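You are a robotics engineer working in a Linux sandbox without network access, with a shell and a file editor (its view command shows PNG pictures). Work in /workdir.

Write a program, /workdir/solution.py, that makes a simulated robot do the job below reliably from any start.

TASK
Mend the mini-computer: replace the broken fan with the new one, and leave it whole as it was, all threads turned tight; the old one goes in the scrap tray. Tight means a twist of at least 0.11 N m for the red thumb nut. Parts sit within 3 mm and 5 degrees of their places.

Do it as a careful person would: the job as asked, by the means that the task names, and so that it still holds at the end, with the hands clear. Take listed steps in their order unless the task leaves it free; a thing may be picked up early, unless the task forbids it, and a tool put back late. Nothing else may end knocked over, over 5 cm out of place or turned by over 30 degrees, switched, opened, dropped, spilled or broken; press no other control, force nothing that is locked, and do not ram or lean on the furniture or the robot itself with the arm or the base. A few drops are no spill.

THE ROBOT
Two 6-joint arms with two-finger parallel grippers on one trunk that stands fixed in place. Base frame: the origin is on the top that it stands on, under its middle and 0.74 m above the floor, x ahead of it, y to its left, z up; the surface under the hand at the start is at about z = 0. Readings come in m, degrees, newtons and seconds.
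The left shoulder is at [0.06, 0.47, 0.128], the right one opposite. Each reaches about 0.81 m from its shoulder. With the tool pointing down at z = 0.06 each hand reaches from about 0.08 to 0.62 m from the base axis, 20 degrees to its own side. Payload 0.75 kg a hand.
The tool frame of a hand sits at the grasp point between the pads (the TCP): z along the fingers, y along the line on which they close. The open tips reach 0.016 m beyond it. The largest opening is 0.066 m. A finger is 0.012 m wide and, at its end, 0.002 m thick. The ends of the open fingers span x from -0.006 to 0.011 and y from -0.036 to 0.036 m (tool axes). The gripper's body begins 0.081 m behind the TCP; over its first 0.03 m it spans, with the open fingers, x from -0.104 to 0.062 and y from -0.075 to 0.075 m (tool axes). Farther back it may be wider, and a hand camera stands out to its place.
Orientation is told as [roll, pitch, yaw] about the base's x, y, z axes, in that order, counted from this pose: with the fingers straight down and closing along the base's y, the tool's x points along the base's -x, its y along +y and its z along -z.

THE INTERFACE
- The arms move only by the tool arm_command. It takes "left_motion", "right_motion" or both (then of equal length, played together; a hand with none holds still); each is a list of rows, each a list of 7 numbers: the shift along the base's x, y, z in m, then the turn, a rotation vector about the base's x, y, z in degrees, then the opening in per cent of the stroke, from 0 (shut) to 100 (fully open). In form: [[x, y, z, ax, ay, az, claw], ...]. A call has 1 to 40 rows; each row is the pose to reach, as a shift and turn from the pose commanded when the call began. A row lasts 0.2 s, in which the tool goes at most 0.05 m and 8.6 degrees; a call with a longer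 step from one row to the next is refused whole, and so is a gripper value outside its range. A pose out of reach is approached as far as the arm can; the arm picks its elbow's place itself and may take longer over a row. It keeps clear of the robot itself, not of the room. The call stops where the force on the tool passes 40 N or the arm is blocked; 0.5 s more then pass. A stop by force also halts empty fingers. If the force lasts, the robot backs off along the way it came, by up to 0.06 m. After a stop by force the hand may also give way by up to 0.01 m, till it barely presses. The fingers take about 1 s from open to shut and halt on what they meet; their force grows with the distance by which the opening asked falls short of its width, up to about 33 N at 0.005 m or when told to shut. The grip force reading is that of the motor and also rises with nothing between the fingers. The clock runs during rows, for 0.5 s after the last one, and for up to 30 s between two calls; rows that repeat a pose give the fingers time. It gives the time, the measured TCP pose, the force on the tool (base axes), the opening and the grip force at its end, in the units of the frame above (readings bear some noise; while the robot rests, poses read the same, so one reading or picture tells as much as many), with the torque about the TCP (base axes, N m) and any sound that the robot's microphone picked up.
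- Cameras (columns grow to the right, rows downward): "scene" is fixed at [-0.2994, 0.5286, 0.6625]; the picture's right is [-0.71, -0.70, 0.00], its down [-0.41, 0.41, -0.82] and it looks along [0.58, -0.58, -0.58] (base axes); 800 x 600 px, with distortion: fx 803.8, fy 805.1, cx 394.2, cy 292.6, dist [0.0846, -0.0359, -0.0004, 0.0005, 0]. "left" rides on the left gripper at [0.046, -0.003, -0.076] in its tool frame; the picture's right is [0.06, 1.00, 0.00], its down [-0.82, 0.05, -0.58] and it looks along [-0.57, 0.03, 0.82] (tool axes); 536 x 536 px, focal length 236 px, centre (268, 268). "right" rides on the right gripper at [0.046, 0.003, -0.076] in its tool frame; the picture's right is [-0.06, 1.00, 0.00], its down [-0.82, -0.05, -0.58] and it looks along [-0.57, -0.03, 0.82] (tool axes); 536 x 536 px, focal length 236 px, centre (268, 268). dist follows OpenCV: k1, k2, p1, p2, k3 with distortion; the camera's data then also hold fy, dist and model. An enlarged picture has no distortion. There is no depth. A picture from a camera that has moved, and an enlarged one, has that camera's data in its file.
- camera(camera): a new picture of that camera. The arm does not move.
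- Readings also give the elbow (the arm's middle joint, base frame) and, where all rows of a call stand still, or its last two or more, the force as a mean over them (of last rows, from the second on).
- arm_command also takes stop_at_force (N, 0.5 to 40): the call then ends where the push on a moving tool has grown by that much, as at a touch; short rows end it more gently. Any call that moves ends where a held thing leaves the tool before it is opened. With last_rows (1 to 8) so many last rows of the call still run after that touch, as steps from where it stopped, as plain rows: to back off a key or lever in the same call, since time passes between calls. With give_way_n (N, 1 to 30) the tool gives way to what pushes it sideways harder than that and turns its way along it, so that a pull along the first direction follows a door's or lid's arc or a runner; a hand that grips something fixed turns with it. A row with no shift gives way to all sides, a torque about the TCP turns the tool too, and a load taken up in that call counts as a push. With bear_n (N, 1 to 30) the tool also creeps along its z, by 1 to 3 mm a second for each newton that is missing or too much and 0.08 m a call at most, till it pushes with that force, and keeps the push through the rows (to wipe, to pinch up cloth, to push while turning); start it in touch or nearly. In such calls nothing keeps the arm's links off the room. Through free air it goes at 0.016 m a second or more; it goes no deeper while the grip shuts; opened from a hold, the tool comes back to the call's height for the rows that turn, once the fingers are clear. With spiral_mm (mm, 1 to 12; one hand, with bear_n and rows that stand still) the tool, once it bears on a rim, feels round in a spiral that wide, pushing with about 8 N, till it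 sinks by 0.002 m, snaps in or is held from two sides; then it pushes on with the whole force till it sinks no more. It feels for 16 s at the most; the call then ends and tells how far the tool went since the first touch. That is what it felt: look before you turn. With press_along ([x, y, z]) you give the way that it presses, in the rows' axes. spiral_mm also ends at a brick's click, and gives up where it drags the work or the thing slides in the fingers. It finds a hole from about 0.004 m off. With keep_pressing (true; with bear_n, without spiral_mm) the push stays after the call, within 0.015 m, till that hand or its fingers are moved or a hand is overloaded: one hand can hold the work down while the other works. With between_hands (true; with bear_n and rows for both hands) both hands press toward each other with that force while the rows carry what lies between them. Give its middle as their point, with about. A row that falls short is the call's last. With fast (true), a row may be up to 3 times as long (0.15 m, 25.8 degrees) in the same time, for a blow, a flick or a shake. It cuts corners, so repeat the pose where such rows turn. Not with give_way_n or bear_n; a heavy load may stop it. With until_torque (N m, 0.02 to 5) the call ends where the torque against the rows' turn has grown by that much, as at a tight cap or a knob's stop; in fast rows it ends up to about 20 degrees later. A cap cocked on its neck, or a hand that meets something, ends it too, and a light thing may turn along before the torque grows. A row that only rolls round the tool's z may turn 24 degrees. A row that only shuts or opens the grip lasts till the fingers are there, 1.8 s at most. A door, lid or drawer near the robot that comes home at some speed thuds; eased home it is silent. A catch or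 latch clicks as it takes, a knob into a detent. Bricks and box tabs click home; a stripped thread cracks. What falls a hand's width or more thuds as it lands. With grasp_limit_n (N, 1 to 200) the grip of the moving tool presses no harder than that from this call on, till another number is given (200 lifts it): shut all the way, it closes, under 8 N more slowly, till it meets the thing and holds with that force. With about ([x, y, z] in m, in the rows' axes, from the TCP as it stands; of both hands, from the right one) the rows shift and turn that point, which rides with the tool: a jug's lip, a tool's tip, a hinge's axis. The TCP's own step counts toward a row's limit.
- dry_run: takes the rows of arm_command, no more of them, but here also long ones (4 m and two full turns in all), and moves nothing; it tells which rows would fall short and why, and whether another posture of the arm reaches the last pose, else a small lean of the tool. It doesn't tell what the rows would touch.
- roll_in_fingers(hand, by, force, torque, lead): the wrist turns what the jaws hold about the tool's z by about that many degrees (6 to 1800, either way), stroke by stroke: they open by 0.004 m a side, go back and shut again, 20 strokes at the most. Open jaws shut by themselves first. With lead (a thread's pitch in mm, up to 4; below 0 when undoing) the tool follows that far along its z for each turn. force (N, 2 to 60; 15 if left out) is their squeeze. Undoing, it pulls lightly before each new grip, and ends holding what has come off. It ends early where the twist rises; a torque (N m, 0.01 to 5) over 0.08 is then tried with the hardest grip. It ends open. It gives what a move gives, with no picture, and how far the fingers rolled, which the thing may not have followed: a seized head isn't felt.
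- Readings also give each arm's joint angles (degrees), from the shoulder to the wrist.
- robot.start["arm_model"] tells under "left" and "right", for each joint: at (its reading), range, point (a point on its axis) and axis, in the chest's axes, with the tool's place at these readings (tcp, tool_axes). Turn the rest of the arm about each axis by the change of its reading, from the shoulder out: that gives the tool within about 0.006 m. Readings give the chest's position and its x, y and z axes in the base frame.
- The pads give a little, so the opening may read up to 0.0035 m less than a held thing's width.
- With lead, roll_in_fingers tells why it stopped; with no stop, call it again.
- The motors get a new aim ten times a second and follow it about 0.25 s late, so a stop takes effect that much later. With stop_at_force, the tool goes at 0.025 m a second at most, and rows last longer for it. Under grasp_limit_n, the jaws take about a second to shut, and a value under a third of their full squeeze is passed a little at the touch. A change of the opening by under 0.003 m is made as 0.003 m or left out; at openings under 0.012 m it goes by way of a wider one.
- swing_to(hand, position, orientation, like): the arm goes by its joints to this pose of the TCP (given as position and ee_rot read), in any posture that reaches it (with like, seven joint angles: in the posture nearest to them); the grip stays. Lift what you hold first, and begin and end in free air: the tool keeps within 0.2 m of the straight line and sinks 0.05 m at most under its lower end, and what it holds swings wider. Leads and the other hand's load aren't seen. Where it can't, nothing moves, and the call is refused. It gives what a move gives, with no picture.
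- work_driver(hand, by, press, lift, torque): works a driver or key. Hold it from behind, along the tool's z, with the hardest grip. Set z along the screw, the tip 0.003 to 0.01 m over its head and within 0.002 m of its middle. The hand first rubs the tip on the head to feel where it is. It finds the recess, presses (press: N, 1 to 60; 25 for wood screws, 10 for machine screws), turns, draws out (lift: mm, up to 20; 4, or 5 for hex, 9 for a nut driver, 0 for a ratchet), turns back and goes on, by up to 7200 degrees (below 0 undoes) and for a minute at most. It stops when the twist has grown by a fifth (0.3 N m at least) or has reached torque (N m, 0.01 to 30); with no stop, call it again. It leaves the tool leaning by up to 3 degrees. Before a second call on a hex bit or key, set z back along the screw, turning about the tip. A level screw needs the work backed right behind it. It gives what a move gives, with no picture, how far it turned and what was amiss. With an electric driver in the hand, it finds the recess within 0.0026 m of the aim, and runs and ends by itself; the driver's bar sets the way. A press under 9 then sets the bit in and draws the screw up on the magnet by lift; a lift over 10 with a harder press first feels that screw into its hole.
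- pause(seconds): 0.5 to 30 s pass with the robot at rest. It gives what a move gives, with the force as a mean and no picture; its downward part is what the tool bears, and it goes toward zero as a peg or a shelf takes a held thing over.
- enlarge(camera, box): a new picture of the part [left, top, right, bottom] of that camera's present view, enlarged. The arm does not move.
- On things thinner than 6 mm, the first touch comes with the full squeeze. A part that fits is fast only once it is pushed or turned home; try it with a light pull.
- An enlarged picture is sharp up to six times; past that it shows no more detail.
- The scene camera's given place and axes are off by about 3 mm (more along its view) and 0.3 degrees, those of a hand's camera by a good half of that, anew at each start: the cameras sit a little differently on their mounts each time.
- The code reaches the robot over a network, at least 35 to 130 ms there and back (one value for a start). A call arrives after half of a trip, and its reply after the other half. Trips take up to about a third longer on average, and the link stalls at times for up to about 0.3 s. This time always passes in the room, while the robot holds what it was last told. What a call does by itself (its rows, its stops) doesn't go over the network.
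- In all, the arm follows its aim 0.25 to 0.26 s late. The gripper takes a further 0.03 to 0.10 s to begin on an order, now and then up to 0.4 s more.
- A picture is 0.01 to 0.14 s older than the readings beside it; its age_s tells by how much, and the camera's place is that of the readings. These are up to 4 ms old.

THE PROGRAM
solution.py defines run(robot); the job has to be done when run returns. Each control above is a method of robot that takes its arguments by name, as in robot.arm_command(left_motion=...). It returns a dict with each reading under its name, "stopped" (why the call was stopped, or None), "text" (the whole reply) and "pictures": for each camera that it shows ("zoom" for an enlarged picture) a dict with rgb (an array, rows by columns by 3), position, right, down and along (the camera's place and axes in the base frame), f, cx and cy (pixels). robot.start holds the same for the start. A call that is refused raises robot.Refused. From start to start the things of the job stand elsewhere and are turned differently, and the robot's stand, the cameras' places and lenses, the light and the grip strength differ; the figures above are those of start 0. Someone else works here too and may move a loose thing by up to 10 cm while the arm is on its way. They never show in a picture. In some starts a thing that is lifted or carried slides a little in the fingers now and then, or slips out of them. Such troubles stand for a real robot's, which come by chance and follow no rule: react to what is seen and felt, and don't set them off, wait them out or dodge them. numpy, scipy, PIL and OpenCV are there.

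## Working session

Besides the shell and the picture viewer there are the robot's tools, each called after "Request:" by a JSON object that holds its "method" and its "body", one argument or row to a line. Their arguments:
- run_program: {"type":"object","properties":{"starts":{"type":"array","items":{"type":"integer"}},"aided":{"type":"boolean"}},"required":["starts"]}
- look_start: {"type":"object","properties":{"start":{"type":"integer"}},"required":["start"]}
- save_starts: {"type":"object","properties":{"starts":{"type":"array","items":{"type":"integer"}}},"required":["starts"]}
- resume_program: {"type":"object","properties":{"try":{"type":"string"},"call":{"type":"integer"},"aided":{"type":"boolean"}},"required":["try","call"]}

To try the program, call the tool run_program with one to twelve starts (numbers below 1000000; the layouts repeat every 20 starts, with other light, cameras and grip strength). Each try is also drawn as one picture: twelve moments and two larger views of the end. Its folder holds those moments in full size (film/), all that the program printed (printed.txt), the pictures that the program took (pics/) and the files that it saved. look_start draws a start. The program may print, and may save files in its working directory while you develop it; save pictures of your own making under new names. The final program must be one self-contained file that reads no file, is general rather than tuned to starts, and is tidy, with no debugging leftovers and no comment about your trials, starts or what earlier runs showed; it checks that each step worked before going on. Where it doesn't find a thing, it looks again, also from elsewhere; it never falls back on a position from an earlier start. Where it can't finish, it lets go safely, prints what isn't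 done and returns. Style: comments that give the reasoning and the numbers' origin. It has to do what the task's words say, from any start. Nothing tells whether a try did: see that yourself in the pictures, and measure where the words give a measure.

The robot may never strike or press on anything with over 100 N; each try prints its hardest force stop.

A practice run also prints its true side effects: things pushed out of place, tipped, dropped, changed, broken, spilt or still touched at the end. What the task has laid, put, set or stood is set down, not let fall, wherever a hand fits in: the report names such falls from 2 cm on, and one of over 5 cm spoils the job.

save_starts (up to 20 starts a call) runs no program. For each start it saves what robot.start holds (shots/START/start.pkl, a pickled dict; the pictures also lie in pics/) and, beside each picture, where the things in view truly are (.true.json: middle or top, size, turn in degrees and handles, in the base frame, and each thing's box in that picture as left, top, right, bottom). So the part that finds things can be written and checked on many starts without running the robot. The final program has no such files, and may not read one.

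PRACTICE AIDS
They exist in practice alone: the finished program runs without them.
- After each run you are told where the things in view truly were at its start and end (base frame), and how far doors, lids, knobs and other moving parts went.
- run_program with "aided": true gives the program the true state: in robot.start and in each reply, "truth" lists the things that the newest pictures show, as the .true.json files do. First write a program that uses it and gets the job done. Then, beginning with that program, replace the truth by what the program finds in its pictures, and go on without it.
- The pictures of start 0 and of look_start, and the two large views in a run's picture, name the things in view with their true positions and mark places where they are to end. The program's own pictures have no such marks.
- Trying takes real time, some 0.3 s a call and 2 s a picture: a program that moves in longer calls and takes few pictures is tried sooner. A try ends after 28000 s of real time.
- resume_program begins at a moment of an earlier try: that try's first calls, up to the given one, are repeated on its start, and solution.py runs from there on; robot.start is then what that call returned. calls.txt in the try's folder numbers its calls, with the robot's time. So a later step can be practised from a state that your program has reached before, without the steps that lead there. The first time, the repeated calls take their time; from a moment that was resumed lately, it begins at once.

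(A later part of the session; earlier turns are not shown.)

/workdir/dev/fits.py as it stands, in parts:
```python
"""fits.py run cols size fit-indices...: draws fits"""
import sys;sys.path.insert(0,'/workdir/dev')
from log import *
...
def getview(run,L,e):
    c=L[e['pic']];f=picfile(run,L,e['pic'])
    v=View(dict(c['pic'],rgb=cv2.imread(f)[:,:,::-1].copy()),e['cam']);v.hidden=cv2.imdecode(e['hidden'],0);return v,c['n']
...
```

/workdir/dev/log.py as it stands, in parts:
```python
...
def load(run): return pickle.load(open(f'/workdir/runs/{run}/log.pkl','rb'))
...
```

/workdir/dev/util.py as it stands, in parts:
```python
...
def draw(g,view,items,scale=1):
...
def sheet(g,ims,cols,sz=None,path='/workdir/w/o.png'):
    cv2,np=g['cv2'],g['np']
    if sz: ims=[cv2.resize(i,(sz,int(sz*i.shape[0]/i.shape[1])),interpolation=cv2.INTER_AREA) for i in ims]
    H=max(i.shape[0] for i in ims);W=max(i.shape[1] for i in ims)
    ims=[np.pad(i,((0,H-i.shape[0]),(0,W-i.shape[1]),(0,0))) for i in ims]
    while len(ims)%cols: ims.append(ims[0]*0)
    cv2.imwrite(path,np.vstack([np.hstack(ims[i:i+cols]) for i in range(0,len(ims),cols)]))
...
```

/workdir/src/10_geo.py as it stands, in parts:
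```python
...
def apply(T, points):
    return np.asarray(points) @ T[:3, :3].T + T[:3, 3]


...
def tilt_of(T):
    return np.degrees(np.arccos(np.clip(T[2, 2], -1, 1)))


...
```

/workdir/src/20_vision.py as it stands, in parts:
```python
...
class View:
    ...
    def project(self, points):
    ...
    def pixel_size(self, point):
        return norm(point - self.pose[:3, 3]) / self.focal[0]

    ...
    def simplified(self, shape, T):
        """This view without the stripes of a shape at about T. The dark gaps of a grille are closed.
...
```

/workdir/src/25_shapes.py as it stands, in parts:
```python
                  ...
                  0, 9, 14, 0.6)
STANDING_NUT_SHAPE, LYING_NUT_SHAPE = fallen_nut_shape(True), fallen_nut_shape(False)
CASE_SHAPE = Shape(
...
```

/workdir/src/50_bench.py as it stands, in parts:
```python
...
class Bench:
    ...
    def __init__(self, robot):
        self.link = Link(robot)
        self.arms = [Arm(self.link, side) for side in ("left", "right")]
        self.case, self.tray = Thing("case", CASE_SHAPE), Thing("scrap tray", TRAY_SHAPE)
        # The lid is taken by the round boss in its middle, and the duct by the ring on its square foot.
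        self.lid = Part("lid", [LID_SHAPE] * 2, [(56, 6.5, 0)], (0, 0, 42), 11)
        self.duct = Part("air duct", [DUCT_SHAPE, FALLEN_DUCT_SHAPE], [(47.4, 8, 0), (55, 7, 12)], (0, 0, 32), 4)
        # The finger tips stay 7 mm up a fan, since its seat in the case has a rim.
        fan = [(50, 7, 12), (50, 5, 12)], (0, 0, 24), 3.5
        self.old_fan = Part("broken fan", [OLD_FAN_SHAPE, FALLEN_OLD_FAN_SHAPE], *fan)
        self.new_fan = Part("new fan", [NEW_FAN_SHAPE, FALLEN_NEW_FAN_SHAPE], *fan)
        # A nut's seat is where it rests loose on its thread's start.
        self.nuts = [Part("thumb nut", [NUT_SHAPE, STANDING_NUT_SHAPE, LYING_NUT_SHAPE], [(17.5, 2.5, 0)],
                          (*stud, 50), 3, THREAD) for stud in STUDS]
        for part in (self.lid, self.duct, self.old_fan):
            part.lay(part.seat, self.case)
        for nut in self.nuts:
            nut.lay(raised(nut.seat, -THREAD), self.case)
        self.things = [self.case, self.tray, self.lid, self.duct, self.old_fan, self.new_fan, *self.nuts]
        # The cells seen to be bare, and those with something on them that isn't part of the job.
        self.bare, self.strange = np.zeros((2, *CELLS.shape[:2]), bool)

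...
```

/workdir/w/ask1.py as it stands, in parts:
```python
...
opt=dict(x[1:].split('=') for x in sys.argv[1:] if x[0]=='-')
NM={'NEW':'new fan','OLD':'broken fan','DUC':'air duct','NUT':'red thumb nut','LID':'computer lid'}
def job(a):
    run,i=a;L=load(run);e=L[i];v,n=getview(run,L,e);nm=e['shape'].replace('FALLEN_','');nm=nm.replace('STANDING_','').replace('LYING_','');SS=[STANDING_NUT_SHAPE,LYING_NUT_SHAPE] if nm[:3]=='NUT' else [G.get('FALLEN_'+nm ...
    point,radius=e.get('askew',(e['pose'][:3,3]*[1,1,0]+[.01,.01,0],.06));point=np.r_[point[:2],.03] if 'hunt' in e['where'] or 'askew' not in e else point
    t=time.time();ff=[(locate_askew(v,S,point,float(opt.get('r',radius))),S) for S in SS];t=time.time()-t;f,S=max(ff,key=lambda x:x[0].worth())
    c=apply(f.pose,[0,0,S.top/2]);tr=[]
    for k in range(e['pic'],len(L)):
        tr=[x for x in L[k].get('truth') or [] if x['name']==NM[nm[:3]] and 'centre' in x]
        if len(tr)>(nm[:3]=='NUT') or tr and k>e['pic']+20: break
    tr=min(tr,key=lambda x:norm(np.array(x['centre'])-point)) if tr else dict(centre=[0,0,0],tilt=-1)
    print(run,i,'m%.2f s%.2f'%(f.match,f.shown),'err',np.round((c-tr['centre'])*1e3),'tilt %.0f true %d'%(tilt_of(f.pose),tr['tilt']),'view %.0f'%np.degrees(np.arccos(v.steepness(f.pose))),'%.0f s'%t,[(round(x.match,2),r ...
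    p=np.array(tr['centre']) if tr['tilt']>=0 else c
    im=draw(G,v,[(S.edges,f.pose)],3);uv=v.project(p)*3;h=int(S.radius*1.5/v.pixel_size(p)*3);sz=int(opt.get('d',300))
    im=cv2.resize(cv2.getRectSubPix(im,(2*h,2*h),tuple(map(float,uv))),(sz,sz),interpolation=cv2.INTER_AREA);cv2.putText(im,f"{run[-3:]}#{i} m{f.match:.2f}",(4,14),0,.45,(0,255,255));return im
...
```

```bash
cd /workdir; export OMP_NUM_THREADS=1 OPENBLAS_NUM_THREADS=1; cat > w/asks.py <<'E'
import sys;sys.path.insert(0,'/workdir/dev')
from fits import *
NM={'NEW':'new fan','OLD':'broken fan','DUC':'air duct','NUT':'red thumb nut','LID':'computer lid'}
for run in sys.argv[1].split(','):
    L=load(run);lo,hi=(int(x) for x in sys.argv[2:4]) if len(sys.argv)>3 else (0,1e9)
    for i,e in enumerate(L):
        if e['kind']=='fit' and 'askew' in e and lo<=L[e['pic']]['n']<=hi:
            nm=e['shape'].replace('FALLEN_','').replace('STANDING_','').replace('LYING_','')[:3];S=G[e['shape']];c=apply(e['pose'],[0,0,S.top/2])
            tr=[x for x in L[e['pic']].get('truth') or [] if x['name']==NM[nm] and 'centre' in x];tr=min(tr,key=lambda x:norm(np.array(x['centre'])-c)) if tr else dict(centre=[0,0,0],tilt=-1)
            sight=e['cam'][:3,3]-tr['centre']
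            print(run[-3:],'#%d n%d'%(i,L[e['pic']]['n']),e['where'].split('/')[-2],e['shape'][:-6],'m%.2f s%.2f'%(e['match'],e['shown']),'err',np.round((c-tr['centre'])*1e3),'tilt %.0f true %d'%(tilt_of(e['pose']),tr['tilt']),'elev %.0f'%np.degrees(np.arccos(sight[2]/norm(sight))),'t%.0f'%e['t'])
E
python3 w/asks.py 027_start200,027_start208,027_start209,027_start207; python3 w/asks.py 027_start203 640 670;  python3 w/asks.py 027_start205 660 740
```

```text
200 #256 n163 hunt STANDING_NUT m0.00 s0.00 err [ 66. -35.   5.] tilt 0 true 0 elev 43 t3
200 #257 n163 hunt LYING_NUT m0.00 s0.02 err [ 70. -31.   5.] tilt 90 true 0 elev 43 t12
200 #264 n167 hunt STANDING_NUT m0.56 s1.00 err [ 1.  8. 11.] tilt 3 true 0 elev 35 t5
200 #265 n167 hunt LYING_NUT m0.64 s1.00 err [-0.  6.  8.] tilt 92 true 0 elev 35 t11
200 #271 n170 hunt STANDING_NUT m0.61 s1.00 err [ 1. -9. -6.] tilt 1 true 0 elev 36 t2
200 #272 n170 hunt LYING_NUT m0.53 s1.00 err [-2. -7.  1.] tilt 91 true 0 elev 36 t9
208 #867 n564 hunt STANDING_NUT m0.53 s1.00 err [ 4.  2. -1.] tilt 178 true 90 elev 41 t10
208 #868 n564 hunt LYING_NUT m0.98 s1.00 err [-0. -4.  5.] tilt 90 true 90 elev 41 t37
208 #887 n573 look LYING_NUT m0.66 s1.00 err [2. 6. 1.] tilt 93 true 90 elev 50 t10
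208 #952 n606 hunt STANDING_NUT m0.61 s1.00 err [-0. -3.  6.] tilt 174 true 0 elev 35 t10
208 #953 n606 hunt LYING_NUT m0.73 s1.00 err [ 2. -1.  1.] tilt 92 true 0 elev 35 t24
208 #961 n610 hunt STANDING_NUT m0.59 s1.00 err [-5. -1. -4.] tilt 3 true 0 elev 37 t9
208 #962 n610 hunt LYING_NUT m0.69 s1.00 err [-1.  4.  6.] tilt 89 true 0 elev 37 t17
208 #968 n613 hunt STANDING_NUT m0.59 s1.00 err [-6. -4. -6.] tilt 3 true 0 elev 37 t8
208 #969 n613 hunt LYING_NUT m0.69 s1.00 err [-8. -2. -0.] tilt 87 true 0 elev 37 t19
208 #987 n622 look LYING_NUT m0.54 s1.00 err [4. 1. 4.] tilt 91 true 0 elev 55 t6
208 #1009 n634 hunt STANDING_NUT m0.68 s1.00 err [ 2. -1.  6.] tilt 174 true 0 elev 29 t3
208 #1010 n634 hunt LYING_NUT m0.66 s1.00 err [2. 2. 0.] tilt 95 true 0 elev 29 t16
208 #1018 n638 hunt STANDING_NUT m0.59 s1.00 err [-4. -0.  7.] tilt 3 true 0 elev 33 t5
208 #1019 n638 hunt LYING_NUT m0.64 s1.00 err [-4.  4. 16.] tilt 88 true 0 elev 33 t28
208 #1025 n641 hunt STANDING_NUT m0.61 s1.00 err [-5. -3.  8.] tilt 174 true 0 elev 36 t7
208 #1026 n641 hunt LYING_NUT m0.75 s1.00 err [-1. -2.  0.] tilt 91 true 0 elev 36 t24
208 #1046 n651 look LYING_NUT m0.57 s1.00 err [ 3. -1.  4.] tilt 87 true 0 elev 54 t4
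208 #1068 n664 hunt STANDING_NUT m0.63 s1.00 err [-9. -1.  6.] tilt 176 true 0 elev 37 t5
208 #1069 n664 hunt LYING_NUT m0.86 s1.00 err [-3. -4. -5.] tilt 92 true 0 elev 37 t44
209 #325 n197 hunt STANDING_NUT m0.61 s1.00 err [-4.  8.  2.] tilt 2 true 0 elev 35 t3
209 #326 n197 hunt LYING_NUT m0.76 s1.00 err [-4.  7.  4.] tilt 93 true 0 elev 35 t11
209 #334 n201 hunt STANDING_NUT m0.63 s1.00 err [ 2. -2. -1.] tilt 4 true 0 elev 36 t3
209 #335 n201 hunt LYING_NUT m0.66 s1.00 err [ 5.  3. 10.] tilt 87 true 0 elev 36 t13
209 #341 n204 hunt STANDING_NUT m0.59 s1.00 err [-1.  7.  5.] tilt 5 true 0 elev 36 t5
209 #342 n204 hunt LYING_NUT m0.66 s1.00 err [-3.  8. 11.] tilt 86 true 0 elev 36 t16
209 #363 n214 look LYING_NUT m0.50 s1.00 err [ 7. -5.  4.] tilt 94 true 0 elev 67 t3
209 #384 n226 hunt STANDING_NUT m0.61 s1.00 err [-4.  4.  3.] tilt 3 true 0 elev 35 t3
209 #385 n226 hunt LYING_NUT m0.71 s1.00 err [-4.  3.  4.] tilt 91 true 0 elev 35 t13
209 #392 n230 hunt STANDING_NUT m0.61 s1.00 err [1. 3. 3.] tilt 4 true 0 elev 36 t3
209 #393 n230 hunt LYING_NUT m0.66 s1.00 err [ 0.  8. 13.] tilt 88 true 0 elev 36 t11
209 #400 n233 hunt STANDING_NUT m0.61 s1.00 err [ 4. -0.  7.] tilt 3 true 0 elev 35 t4
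209 #401 n233 hunt LYING_NUT m0.66 s1.00 err [ 2. -1.  5.] tilt 93 true 0 elev 35 t22
209 #409 n237 hunt STANDING_NUT m0.59 s1.00 err [-3. 10.  4.] tilt 3 true 0 elev 37 t5
209 #410 n237 hunt LYING_NUT m0.75 s1.00 err [-3. 10.  5.] tilt 92 true 0 elev 37 t36
209 #431 n247 look LYING_NUT m0.57 s1.00 err [ 5. -3.  5.] tilt 90 true 0 elev 66 t16
209 #452 n259 hunt STANDING_NUT m0.63 s1.00 err [-3.  9.  7.] tilt 4 true 0 elev 38 t15
209 #453 n259 hunt LYING_NUT m0.88 s1.00 err [-1.  9.  6.] tilt 92 true 0 elev 38 t55
207 #223 n147 hunt STANDING_NUT m0.00 s0.00 err [69. 39.  5.] tilt 0 true 0 elev 31 t2
207 #224 n147 hunt LYING_NUT m0.55 s0.37 err [ 61. 114.  50.] tilt 92 true 90 elev 32 t9
207 #232 n151 hunt STANDING_NUT m0.07 s0.25 err [ 55. 113.  46.] tilt 0 true 90 elev 52 t3
207 #233 n151 hunt LYING_NUT m0.15 s0.34 err [ 53. 112.  43.] tilt 90 true 90 elev 52 t9
207 #240 n154 hunt STANDING_NUT m0.31 s1.00 err [-41.  65.  45.] tilt 2 true 90 elev 53 t4
207 #241 n154 hunt LYING_NUT m0.37 s1.00 err [-45.  74.  48.] tilt 92 true 90 elev 53 t12
207 #647 n394 hunt FALLEN_OLD_FAN m0.55 s1.00 err [ 3.  1. 24.] tilt 40 true 0 elev 12 t30
207 #654 n398 hunt FALLEN_OLD_FAN m0.56 s1.00 err [ 8.  8. 24.] tilt 17 true 0 elev 14 t17
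207 #661 n402 hunt FALLEN_OLD_FAN m0.54 s1.00 err [ -5. -13.  23.] tilt 10 true 0 elev 39 t69
207 #668 n406 hunt FALLEN_OLD_FAN m0.56 s1.00 err [15. 18. 26.] tilt 8 true 0 elev 39 t36
207 #674 n409 hunt FALLEN_OLD_FAN m0.56 s1.00 err [-9. 13. 24.] tilt 11 true 0 elev 38 t48
207 #739 n446 hunt FALLEN_OLD_FAN m0.57 s1.00 err [ 4. -4. 22.] tilt 15 true 0 elev 13 t51
207 #746 n450 hunt FALLEN_OLD_FAN m0.97 s1.00 err [4. 3. 0.] tilt 1 true 0 elev 13 t31
207 #940 n547 hunt FALLEN_NEW_FAN m0.88 s1.00 err [5. 4. 1.] tilt 180 true 180 elev 18 t15
207 #1024 n588 hunt FALLEN_NEW_FAN m0.15 s1.00 err [-3. 13. -8.] tilt 74 true 90 elev 10 t14
207 #1031 n591 hunt FALLEN_NEW_FAN m0.18 s0.73 err [24. 76.  4.] tilt 9 true 90 elev 12 t17
207 #1038 n594 hunt FALLEN_NEW_FAN m0.17 s0.76 err [12. 93. 13.] tilt 1 true 90 elev 35 t35
207 #1044 n597 hunt FALLEN_NEW_FAN m0.34 s0.95 err [115.  -1.  34.] tilt 71 true 90 elev 39 t16
207 #1051 n601 hunt FALLEN_NEW_FAN m0.18 s1.00 err [ 37. -18.  -2.] tilt 64 true 90 elev 39 t15
207 #1070 n612 hunt FALLEN_NEW_FAN m0.18 s0.75 err [27. 64. 24.] tilt 35 true 90 elev 14 t22
207 #1078 n616 hunt FALLEN_NEW_FAN m0.62 s0.70 err [117.  15.  30.] tilt 92 true 90 elev 11 t24
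207 #1086 n620 hunt FALLEN_NEW_FAN m0.21 s0.99 err [128. -29. -18.] tilt 55 true 90 elev 40 t35
207 #1093 n624 hunt FALLEN_NEW_FAN m0.24 s1.00 err [167. -43. -17.] tilt 109 true 90 elev 37 t33
207 #1099 n627 hunt FALLEN_NEW_FAN m0.90 s1.00 err [ 3.  5. -2.] tilt 90 true 90 elev 37 t21
207 #1181 n667 hunt FALLEN_NEW_FAN m0.93 s1.00 err [ 7.  2. -1.] tilt 1 true 0 elev 12 t24
207 #1384 n770 hunt LID m0.82 s0.94 err [ 3.  2. -0.] tilt 8 true 8 elev 14 t21
207 #1392 n774 hunt LID m0.22 s0.98 err [ -8. -72.   5.] tilt 57 true 8 elev 14 t25
207 #1400 n778 hunt LID m0.85 s0.99 err [ 6.  2. -1.] tilt 8 true 8 elev 42 t21
207 #1408 n782 hunt LID m0.57 s0.98 err [1. 2. 1.] tilt 8 true 8 elev 42 t36
207 #1415 n785 hunt LID m0.74 s1.00 err [ 3.  5. -3.] tilt 8 true 8 elev 42 t23
207 #1436 n794 look LID m0.80 s0.83 err [2. 2. 2.] tilt 8 true 8 elev 12 t19
207 #1443 n796 look LID m0.79 s0.76 err [2. 2. 1.] tilt 9 true 8 elev 17 t23
207 #1729 n951 hunt STANDING_NUT m0.38 s0.78 err [-3.  1. 15.] tilt 1 true 90 elev 14 t6
207 #1730 n951 hunt LYING_NUT m0.92 s0.81 err [4. 1. 1.] tilt 90 true 90 elev 14 t17
207 #1755 n963 look LYING_NUT m0.63 s1.00 err [ 1. -1.  4.] tilt 90 true 90 elev 43 t3
207 #1822 n998 hunt STANDING_NUT m0.63 s1.00 err [ 3. -2.  4.] tilt 2 true 0 elev 37 t3
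207 #1823 n998 hunt LYING_NUT m0.76 s1.00 err [ 3.  2. -1.] tilt 92 true 0 elev 37 t10
207 #1831 n1002 hunt STANDING_NUT m0.68 s1.00 err [0. 3. 6.] tilt 173 true 0 elev 33 t4
207 #1832 n1002 hunt LYING_NUT m0.64 s1.00 err [ 1. -2. -4.] tilt 92 true 0 elev 33 t10
207 #1839 n1005 hunt STANDING_NUT m0.84 s1.00 err [3. 0. 6.] tilt 173 true 0 elev 28 t5
207 #1840 n1005 hunt LYING_NUT m0.71 s1.00 err [ -8.  -2. -12.] tilt 90 true 0 elev 28 t13
207 #1859 n1015 look STANDING_NUT m0.65 s1.00 err [ 4. -2. -3.] tilt 2 true 0 elev 38 t5
203 #1183 n660 hunt FALLEN_DUCT m0.84 s1.00 err [ 3.  5. -8.] tilt 176 true 5 elev 13 t26
205 #1229 n686 hunt FALLEN_NEW_FAN m0.36 s0.62 err [-77. -34.  42.] tilt 82 true 90 elev 5 t14
205 #1236 n690 hunt FALLEN_NEW_FAN m0.20 s1.00 err [  5.  15. -23.] tilt 82 true 90 elev 18 t17
205 #1244 n694 hunt FALLEN_NEW_FAN m0.23 s1.00 err [-118.   66.  -32.] tilt 10 true 90 elev 34 t28
205 #1252 n698 hunt FALLEN_NEW_FAN m0.34 s1.00 err [8. 2. 4.] tilt 89 true 90 elev 42 t13
205 #1258 n701 hunt FALLEN_NEW_FAN m0.15 s1.00 err [ 36.  37. -27.] tilt 30 true 90 elev 40 t20
205 #1323 n738 hunt FALLEN_NEW_FAN m0.26 s1.00 err [ -7.  21. -11.] tilt 52 true 90 elev 19 t21
```

```bash
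cd /workdir; export OMP_NUM_THREADS=1 OPENBLAS_NUM_THREADS=1; cat > w/crops.py <<'E'
"""crops.py size cols run:i,i ...: the picture round the true place, with the fit"""
import sys;sys.path.insert(0,'/workdir/dev')
from fits import *
NM={'NEW':'new fan','OLD':'broken fan','DUC':'air duct','NUT':'red thumb nut','LID':'computer lid'}
sz=int(sys.argv[1]);ims=[]
for a in [x for x in sys.argv[3:] if x[0]!='-']:
    run,ii=a.split(':');L=load(run)
    for i in map(int,ii.split(',')):
        e=L[i];v=getview(run,L,e)[0];nm=e['shape'].replace('FALLEN_','').replace('STANDING_','').replace('LYING_','')[:3];S=G[e['shape']];c=apply(e['pose'],[0,0,S.top/2])
        tr=[x for x in L[e['pic']].get('truth') or [] if x['name']==NM[nm] and 'centre' in x];p=np.array(min(tr,key=lambda x:norm(np.array(x['centre'])-c))['centre']) if tr and '-f' not in sys.argv else c
        im=draw(G,v,[] if '-n' in sys.argv else [(S.edges,e['pose'])],3);uv=v.project(p)*3;h=int(S.radius*(1.9 if nm=='NUT' else 1.5)/v.pixel_size(p)*3)
        if '-m' in sys.argv: im[...,0]=np.clip(cv2.resize(v.simplified(S,None).smooth[...,0]-1,None,fx=3,fy=3)*255,0,255)
        im=cv2.resize(cv2.getRectSubPix(im,(2*h,2*h),tuple(map(float,uv))),(sz,sz),interpolation=cv2.INTER_AREA);cv2.putText(im,f"{run[-3:]}#{i} m{e['match']:.2f}",(4,14),0,.45,(0,255,255));ims.append(im)
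sheet(G,ims,int(sys.argv[2]))
E
python3 w/crops.py 300 5 027_start200:264,271 027_start208:952,961,1009,1069,987 027_start209:325,453 027_start207:1839,647,661,739,1038,1051 027_start203:1183 027_start205:1236,1244,1252,1258 -f -n >/dev/null; python3 w/crops.py 300 5 027_start200:264,271 027_start208:952,961,1009,1069,987 027_start209:325,453 027_start207:1839,647,661,739,1038,1051 027_start203:1183 027_start205:1236,1244,1252,1258
```

```text
(no output)
```

View /workdir/w/o.png

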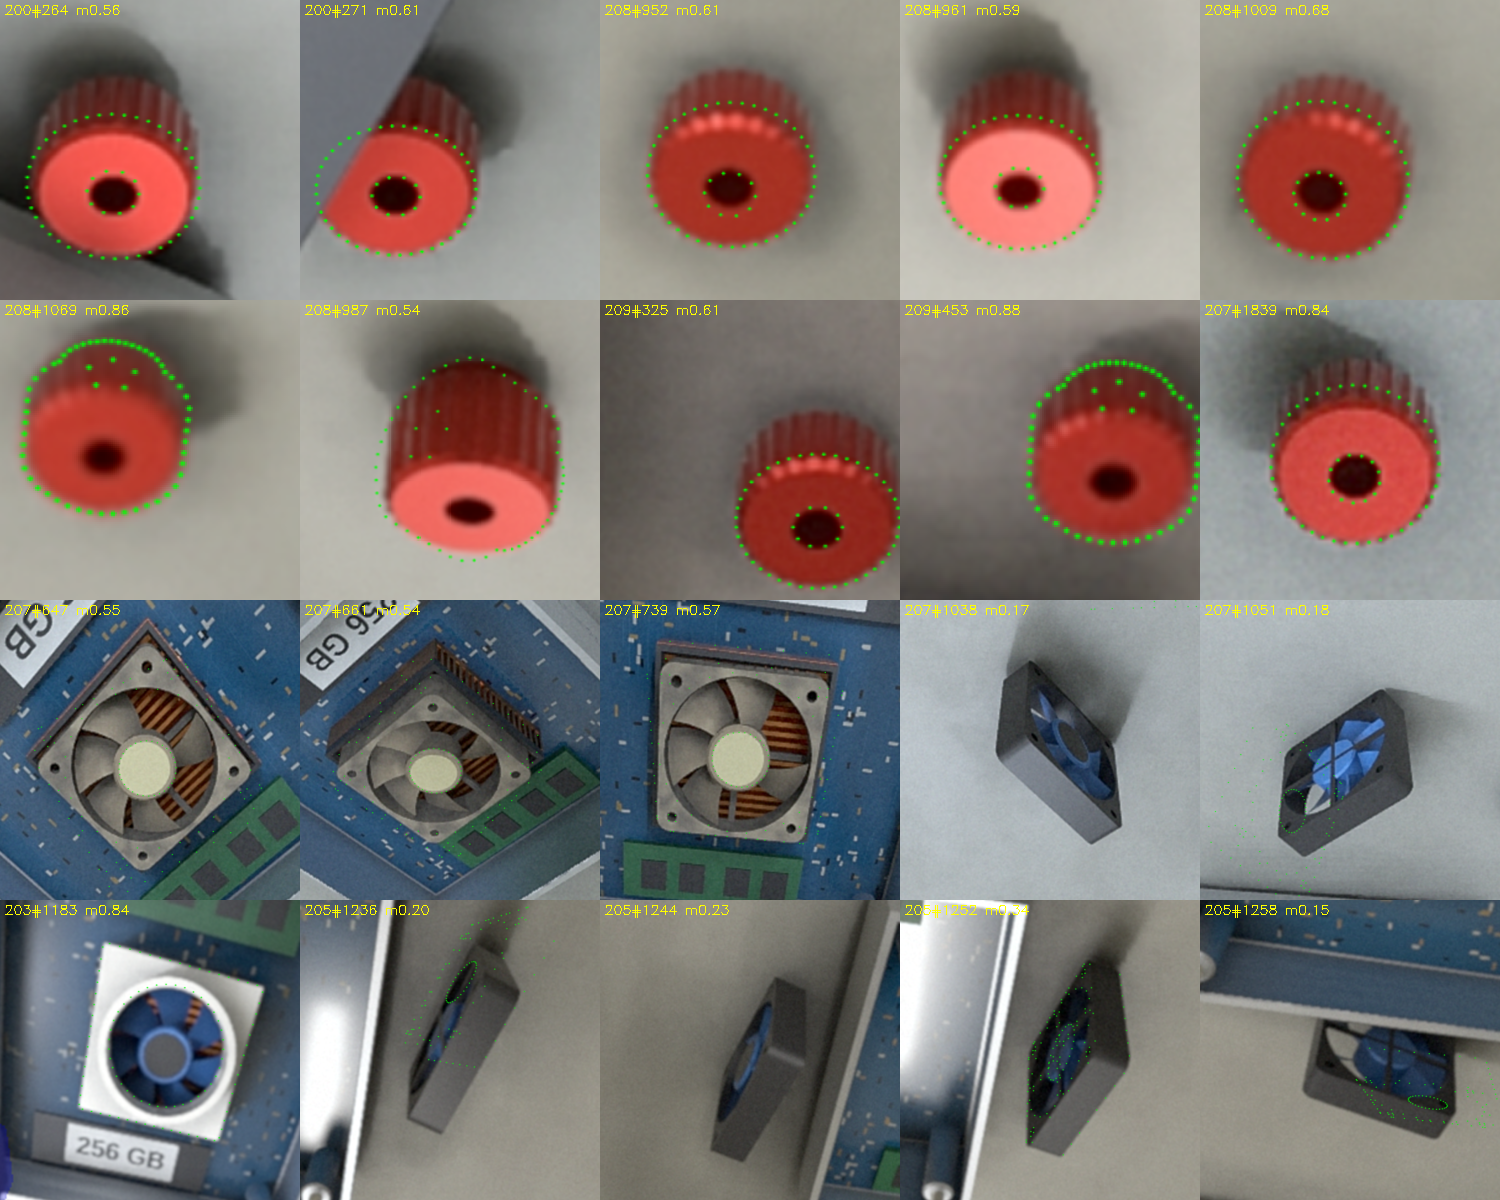

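```bash
cd /workdir; cat runs/027_start207/printed.txt | head -8; python3 dev/log.py 027_start207 125 175 | cut -c1-190 | grep -v "fit#" | head -50; python3 dev/log.py 027_start207 852 870 | cut -c1-190
```

```text
DROP thumb nut at [504. 250.  77.] n133
While taking off the first nut: the thumb nut slipped out of the fingers. n134
DROP broken fan at [395. 154.  49.] n380
While scrapping the broken fan: the broken fan slipped out of the fingers. n381
While clearing up: the broken fan is nowhere to be seen. n436
NOTED broken fan c[395. 156.  31.] tilt 1 on case askew False | true [([391, 153, 31], -81.0, 0)] n450
DROP new fan at [316. 106.  60.] n533
While fitting the new fan: the new fan slipped out of the fingers. n534
125 t184 screw/turn_nut/shut_on/set_fingers l 1 (461.6 104.4 71.3 y-180.0 t2.3) F [1, 0, 6] Tz 0.00 w15.5   
126 t186 remove/unscrew/turn_nut/roll l 7 (459.8 104.8 71.2 y-20.4 t2.4) F [0, 0, 7] Tz -0.01 w15.5   
127 t188 unscrew/lift2/lift/drive3 l 3 (459.7 105.1 79.3 y-20.5 t2.3) F [1, 0, -4] Tz 0.03 w15.5   
128 t189 unscrew/lift2/lift/drive3 l 2 (460.1 105.7 88.2 y-20.5 t2.5) F [-2, 2, -3] Tz -0.04 w15.5   
130 t191 unscrew/set_down/travel/drive3 l 1 (459.5 106.0 96.9 y-20.5 t2.6) F [1, -1, -3] Tz 0.00 w15.5   
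131 t194 unscrew/set_down/travel/drive3 l 16 (503.1 248.9 99.3 y47.1 t2.2) F [8, -5, 0] Tz 0.03 w15.5   
132 t196 unscrew/set_down/travel/drive3 l 2 (503.4 248.8 99.4 y47.4 t2.2) F [9, -5, 1] Tz 0.00 w25.7   
133 t197 unscrew/set_down/travel/drive3 r pause (296.3 -423.4 254.5 y0.1 t1.5) F [0, 0, 0] Tz 0.01 w66.0   
   133 NOTE drop DROP thumb nut at [504. 250.  77.] n133
134 t198 set_down/travel/drive3/drive3 l 1 (503.4 249.0 120.8 y47.6 t2.2) F [0, -1, -3] Tz -0.01 w0.0   
   134 MISHAP _run/remove/unscrew/set_down/travel/drive3/drive3/__init__ ('the thumb nut slipped out of the fingers',)
135 t199 empty_hand/let_go/relax/drive3 l 1 (503.6 248.9 121.1 y47.6 t2.2) F [2, -1, 0] Tz -0.03 w0.0   
136 t200 over/empty_hand/let_go/set_fingers l 1 (503.2 248.7 121.2 y47.6 t2.2) F [-5, 2, -2] Tz -0.04 w16.1   
137 t201 recover/empty_hand/let_go/drive3 l 3 (503.9 248.9 151.7 y47.7 t2.3) F [0, 0, -3] Tz 0.01 w16.1   
138 t202 survey/go_home/travel/drive3 l 2 (488.9 256.6 194.4 y47.7 t2.3) F [0, -1, -3] Tz 0.04 w16.1   
139 t205 survey/go_home/travel/drive3 l 10 (298.2 422.9 254.6 y-0.1 t1.2) F [3, -2, 3] Tz 0.01 w16.1   
143 t207 _s/survey/hunt/set_fingers l 1 (297.2 423.3 254.6 y-0.1 t1.3) F [1, 0, 0] Tz -0.04 w66.0   
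144 t210 survey/hunt/travel/drive3 l 12 (424.7 158.0 181.6 y49.5 t1.1) F [-5, 5, -3] Tz -0.06 w66.0   
145 t211 survey/hunt/travel/drive3 l 1 (428.0 158.6 160.3 y50.2 t2.2) F [2, 0, 3] Tz 0.00 w66.0   
148 t229 survey/hunt/travel/drive3 l 27 (569.9 321.0 160.3 y-111.6 t2.7) F [-11, 3, -4] Tz -0.01 w66.0   
149 t230 survey/hunt/travel/drive3 l 3 (580.5 344.9 159.3 y-129.6 t2.7) F [-9, 2, -3] Tz 0.02 w66.0   
152 t245 survey/hunt/travel/drive3 l 14 (411.8 326.3 162.4 y-39.9 t0.3) F [6, -2, 1] Tz -0.03 w66.0   
155 t261 survey/go_home/travel/drive3 l 1 (411.5 326.1 190.3 y-39.9 t0.7) F [0, 0, -4] Tz 0.03 w66.0   
156 t263 survey/go_home/travel/drive3 l 6 (298.5 422.4 252.4 y-0.1 t0.4) F [4, -1, 3] Tz -0.03 w66.0   
160 t265 come_over_nut/approach/set_fingers l 1 (297.7 423.4 252.1 y0.3 t0.3) F [3, 0, 2] Tz 0.05 w36.0   
161 t271 approach/overlook/travel/drive3 l 26 (391.7 145.4 185.4 y-120.0 t0.3) F [-5, 5, -3] Tz -0.03 w36.0   
162 t272 approach/overlook/travel/drive3 l 2 (388.7 147.1 150.2 y-119.8 t2.4) F [0, -1, 1] Tz -0.01 w36.0   
164 t274 crew/come_over_nut/approach/drive3 l 5 (330.1 203.6 83.6 y-120.2 t2.5) F [4, -4, 0] Tz 0.00 w36.0   
166 t276 nscrew/come_over_nut/settle/drive3 l 1 (329.3 203.8 85.3 y-120.2 t2.5) F [3, -5, -1] Tz 0.03 w36.0   
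167 t276 nscrew/come_over_nut/settle/drive3 l 1 (328.7 203.5 81.2 y-120.0 t2.4) F [0, -1, 2] Tz 0.00 w36.0   
168 t277 emove/unscrew/come_over_nut/drive3 l 2 (329.6 204.2 65.6 y-119.9 t2.5) F [1, -1, 2] Tz 0.00 w36.0   
170 t279 unscrew/centre_on/settle/drive3 l 1 (330.6 203.1 74.0 y-119.8 t2.4) F [1, -1, -3] Tz -0.01 w36.0   
171 t280 unscrew/centre_on/settle/drive3 l 1 (329.2 203.4 66.1 y-119.9 t2.4) F [0, -1, 2] Tz -0.03 w36.0   
172 t281 screw/turn_nut/shut_on/set_fingers l 1 (329.3 203.4 64.7 y-119.8 t2.4) F [1, -2, 6] Tz 0.06 w16.7   
173 t283 remove/unscrew/turn_nut/roll l 7 (328.8 202.6 64.8 y39.4 t2.5) F [3, -3, 4] Tz -0.06 w16.4   
174 t284 move/unscrew/turn_back/set_fingers l 1 (327.7 203.4 64.4 y40.0 t2.7) F [-1, 1, 1] Tz 0.02 w29.5   
175 t286 remove/unscrew/turn_back/roll l 7 (327.0 203.4 62.6 y-119.6 t2.7) F [-1, 0, 0] Tz -0.04 w29.5   
852 t1562 fit/enter/lower/drive3 l 1 (396.8 153.5 76.8 y-37.7 t2.4) F [3, -3, -1] Tz 0.02 w53.3   
853 t1563 fit/enter/lower/drive3 l 1 (396.7 153.0 72.9 y-37.8 t2.4) F [0, 0, 1] Tz 0.04 w53.3   
854 t1564 fit/enter/lower/drive3 l 1 (396.8 152.9 69.0 y-37.9 t2.4) F [0, -1, 0] Tz -0.02 w53.3   
855 t1565 fit/enter/lower/drive3 l 1 (396.7 152.9 68.4 y-37.9 t2.2) F [5, -5, 4] Tz -0.05 w53.6   
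856 t1566 fit/enter/lower/drive3 l 1 (396.6 152.9 68.4 y-37.9 t2.2) F [-1, 0, 14] Tz -0.04 w53.3   
857 t1567 fit/let_go/relax/drive3 l 1 (396.7 152.9 68.4 y-37.9 t2.2) F [1, -2, -1] Tz 0.00 w53.3   
858 t1568 _run/fit/let_go/set_fingers l 1 (396.8 152.8 68.5 y-37.9 t2.2) F [2, -1, -1] Tz -0.01 w66.0   
859 t1569 _run/fit/let_go/drive3 l 3 (396.5 152.6 101.1 y-37.8 t1.8) F [1, 0, -3] Tz 0.00 w66.0   
   860 fit#1570 _run/fit/check_seat LID (395.1 154.9 40.9 y-82.6 t0.1) d [0.3, 0.3, -1.1, 0.1, -0.1, 0.2] m1.00 s0.81
   860 NOTE _run/screw_on/fetch/make_ready choose thumb nut sq1 -> 15.00 left (0.0 s)
861 t1570 survey/go_home/travel/drive3 l 4 (396.6 153.4 191.8 y-37.7 t1.8) F [0, 0, -4] Tz 0.01 w66.0   
862 t1573 survey/go_home/travel/drive3 l 10 (298.3 423.1 255.4 y0.1 t2.3) F [3, 0, 2] Tz -0.02 w66.0   
   865 NOTE screw_on/fetch/make_ready/put_aside choose thumb nut sq0 -> 3.75 left (0.4 s)
866 t1575 take/grip/approach/set_fingers l 1 (297.1 424.3 254.9 y0.1 t2.2) F [3, -1, 2] Tz 0.02 w36.0   
867 t1580 grip/approach/travel/drive3 l 20 (467.2 215.3 180.5 y127.4 t26.8) F [-5, 2, -2] Tz -0.06 w36.0   
868 t1582 grip/approach/travel/drive3 l 7 (579.8 136.4 96.3 y126.8 t28.0) F [6, -5, 3] Tz 0.04 w35.7 stopped in row 7 (left hand): the force on the tool passed its limit at 40 N (the reading
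   868 MISHAP _run/screw_on/fetch/make_ready/put_aside/take/grip/approach/travel/drive3 ('the left arm was stopped (stopped in row 7 (left hand): the force on the tool passed its limit at 40
869 t1583 empty_hand/let_go/relax/drive3 l 1 (579.4 136.8 95.8 y126.8 t27.9) F [6, -4, 1] Tz 0.00 w35.7   
870 t1584 recover/empty_hand/let_go/drive3 l 3 (572.0 155.7 118.5 y127.2 t27.2) F [9, -5, -1] Tz 0.01 w36.0   
```

```bash
cd /workdir; python3 - <<'E'
import sys;sys.path.insert(0,'/workdir/dev')
from fits import *
for run in ('027_start207','027_start211'):
    L=load(run);last={}
    for e in L:
        if e['kind']=='call':
            for t in e.get('truth') or []:
                if 'leaflet' in t['name'] and 'centre' in t:
                    k=(tuple(t['centre']),t['yaw'],t['tilt'])
                    if last.get(t['name'])!=k: print(run,e['n'],t['name'],k,t.get('size'));last[t['name']]=k
E
grep -v NOTED runs/027_start211/printed.txt | head -20
```

```text
027_start207 1 repair leaflet ((0.65, 0.02, 0.133), -90.0, 0) [0.42, 0.193, 0.265]
027_start207 868 repair leaflet ((0.654, 0.01, 0.133), -90.0, 0) [0.42, 0.193, 0.265]
027_start207 882 repair leaflet ((0.653, -0.023, 0.133), -90.0, 0) [0.42, 0.193, 0.265]
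027_start207 896 repair leaflet ((0.654, -0.029, 0.133), -90.0, 0) [0.42, 0.193, 0.265]
027_start207 910 repair leaflet ((0.654, -0.057, 0.133), -90.0, 0) [0.42, 0.193, 0.265]
027_start207 911 repair leaflet ((0.651, -0.051, 0.133), -91.0, 0) [0.42, 0.193, 0.265]
027_start207 924 repair leaflet ((0.653, -0.087, 0.133), -90.0, 0) [0.42, 0.193, 0.265]
027_start207 938 repair leaflet ((0.654, -0.103, 0.133), -90.0, 0) [0.42, 0.193, 0.265]
027_start211 1 repair leaflet ((0.603, -0.002, 0.133), -85.0, 0) [0.42, 0.193, 0.265]
027_start211 7 server leaflet ((0.644, -0.495, 0.133), -90.0, 0) [0.42, 0.193, 0.265]
027_start211 623 repair leaflet ((0.505, -0.204, 0.161), -69.0, 27) [0.42, 0.193, 0.265]
027_start211 623 server leaflet ((0.654, -0.618, 0.133), -90.0, 0) [0.42, 0.193, 0.265]
027_start211 624 repair leaflet ((0.506, -0.204, 0.161), -69.0, 27) [0.42, 0.193, 0.265]
027_start211 625 repair leaflet ((0.511, -0.202, 0.16), -69.0, 25) [0.42, 0.193, 0.265]
027_start211 627 repair leaflet ((0.51, -0.202, 0.16), -69.0, 25) [0.42, 0.193, 0.265]
027_start211 628 repair leaflet ((0.509, -0.203, 0.16), -69.0, 26) [0.42, 0.193, 0.265]
027_start211 630 repair leaflet ((0.506, -0.204, 0.161), -69.0, 27) [0.42, 0.193, 0.265]
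027_start211 631 repair leaflet ((0.505, -0.204, 0.161), -69.0, 27) [0.42, 0.193, 0.265]
027_start211 634 repair leaflet ((0.504, -0.204, 0.161), -69.0, 27) [0.42, 0.193, 0.265]
027_start211 635 repair leaflet ((0.504, -0.205, 0.161), -69.0, 28) [0.42, 0.193, 0.265]
027_start211 636 repair leaflet ((0.505, -0.204, 0.161), -69.0, 27) [0.42, 0.193, 0.265]
027_start211 637 repair leaflet ((0.504, -0.204, 0.161), -69.0, 27) [0.42, 0.193, 0.265]
027_start211 638 repair leaflet ((0.503, -0.205, 0.161), -69.0, 28) [0.42, 0.193, 0.265]
027_start211 639 repair leaflet ((0.504, -0.204, 0.161), -69.0, 27) [0.42, 0.193, 0.265]
027_start211 641 repair leaflet ((0.505, -0.204, 0.161), -69.0, 27) [0.42, 0.193, 0.265]
027_start211 642 repair leaflet ((0.504, -0.205, 0.161), -69.0, 28) [0.42, 0.193, 0.265]
027_start211 643 repair leaflet ((0.505, -0.204, 0.161), -69.0, 27) [0.42, 0.193, 0.265]
027_start211 644 repair leaflet ((0.504, -0.204, 0.161), -69.0, 27) [0.42, 0.193, 0.265]
027_start211 646 repair leaflet ((0.505, -0.204, 0.161), -69.0, 27) [0.42, 0.193, 0.265]
027_start211 650 repair leaflet ((0.506, -0.204, 0.161), -69.0, 27) [0.42, 0.193, 0.265]
027_start211 651 repair leaflet ((0.505, -0.204, 0.161), -69.0, 27) [0.42, 0.193, 0.265]
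027_start211 652 repair leaflet ((0.504, -0.204, 0.161), -69.0, 27) [0.42, 0.193, 0.265]
027_start211 654 repair leaflet ((0.504, -0.205, 0.161), -69.0, 27) [0.42, 0.193, 0.265]
027_start211 655 repair leaflet ((0.573, -0.177, 0.133), -70.0, 0) [0.42, 0.193, 0.265]
027_start211 673 repair leaflet ((0.578, -0.178, 0.133), -71.0, 0) [0.42, 0.193, 0.265]
027_start211 674 repair leaflet ((0.584, -0.179, 0.133), -72.0, 0) [0.42, 0.193, 0.265]
027_start211 1220 repair leaflet ((0.647, -0.143, 0.133), -88.0, 0) [0.42, 0.193, 0.265]
027_start211 1221 repair leaflet ((0.648, -0.143, 0.133), -88.0, 0) [0.42, 0.193, 0.265]
027_start211 1222 repair leaflet ((0.649, -0.143, 0.133), -89.0, 0) [0.42, 0.193, 0.265]
DROP broken fan at [361.  47.  53.] n439
While scrapping the broken fan: the broken fan slipped out of the fingers. n440
While scrapping the broken fan: the scrap tray isn't where it was. n476
While clearing up: the broken fan isn't where it was. n486
DROP thumb nut at [347. 126.  81.] n729
While tightening the first nut: the thumb nut slipped out of the fingers. n730
DROP thumb nut at [381. -32.  81.] n962
While tightening the second nut: the thumb nut slipped out of the fingers. n963
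While tightening the second nut: the thumb nut isn't where it was. n989
While tightening the second nut: the thumb nut isn't where it was. n1010
While tightening the second nut: the thumb nut isn't where it was. n1031
While tightening the second nut: the thumb nut isn't where it was. n1052
While tightening the second nut: the thumb nut isn't where it was. n1074
While tightening the second nut: the thumb nut isn't where it was. n1095
While tightening the second nut: the thumb nut isn't where it was. n1116
While tightening the second nut: the thumb nut isn't where it was. n1137
While tightening the second nut: the thumb nut isn't where it was. n1158
While tightening the second nut: the thumb nut isn't where it was. n1179
While tightening the second nut: the thumb nut isn't where it was. n1200
While tightening the second nut: the thumb nut isn't where it was. n1221
```

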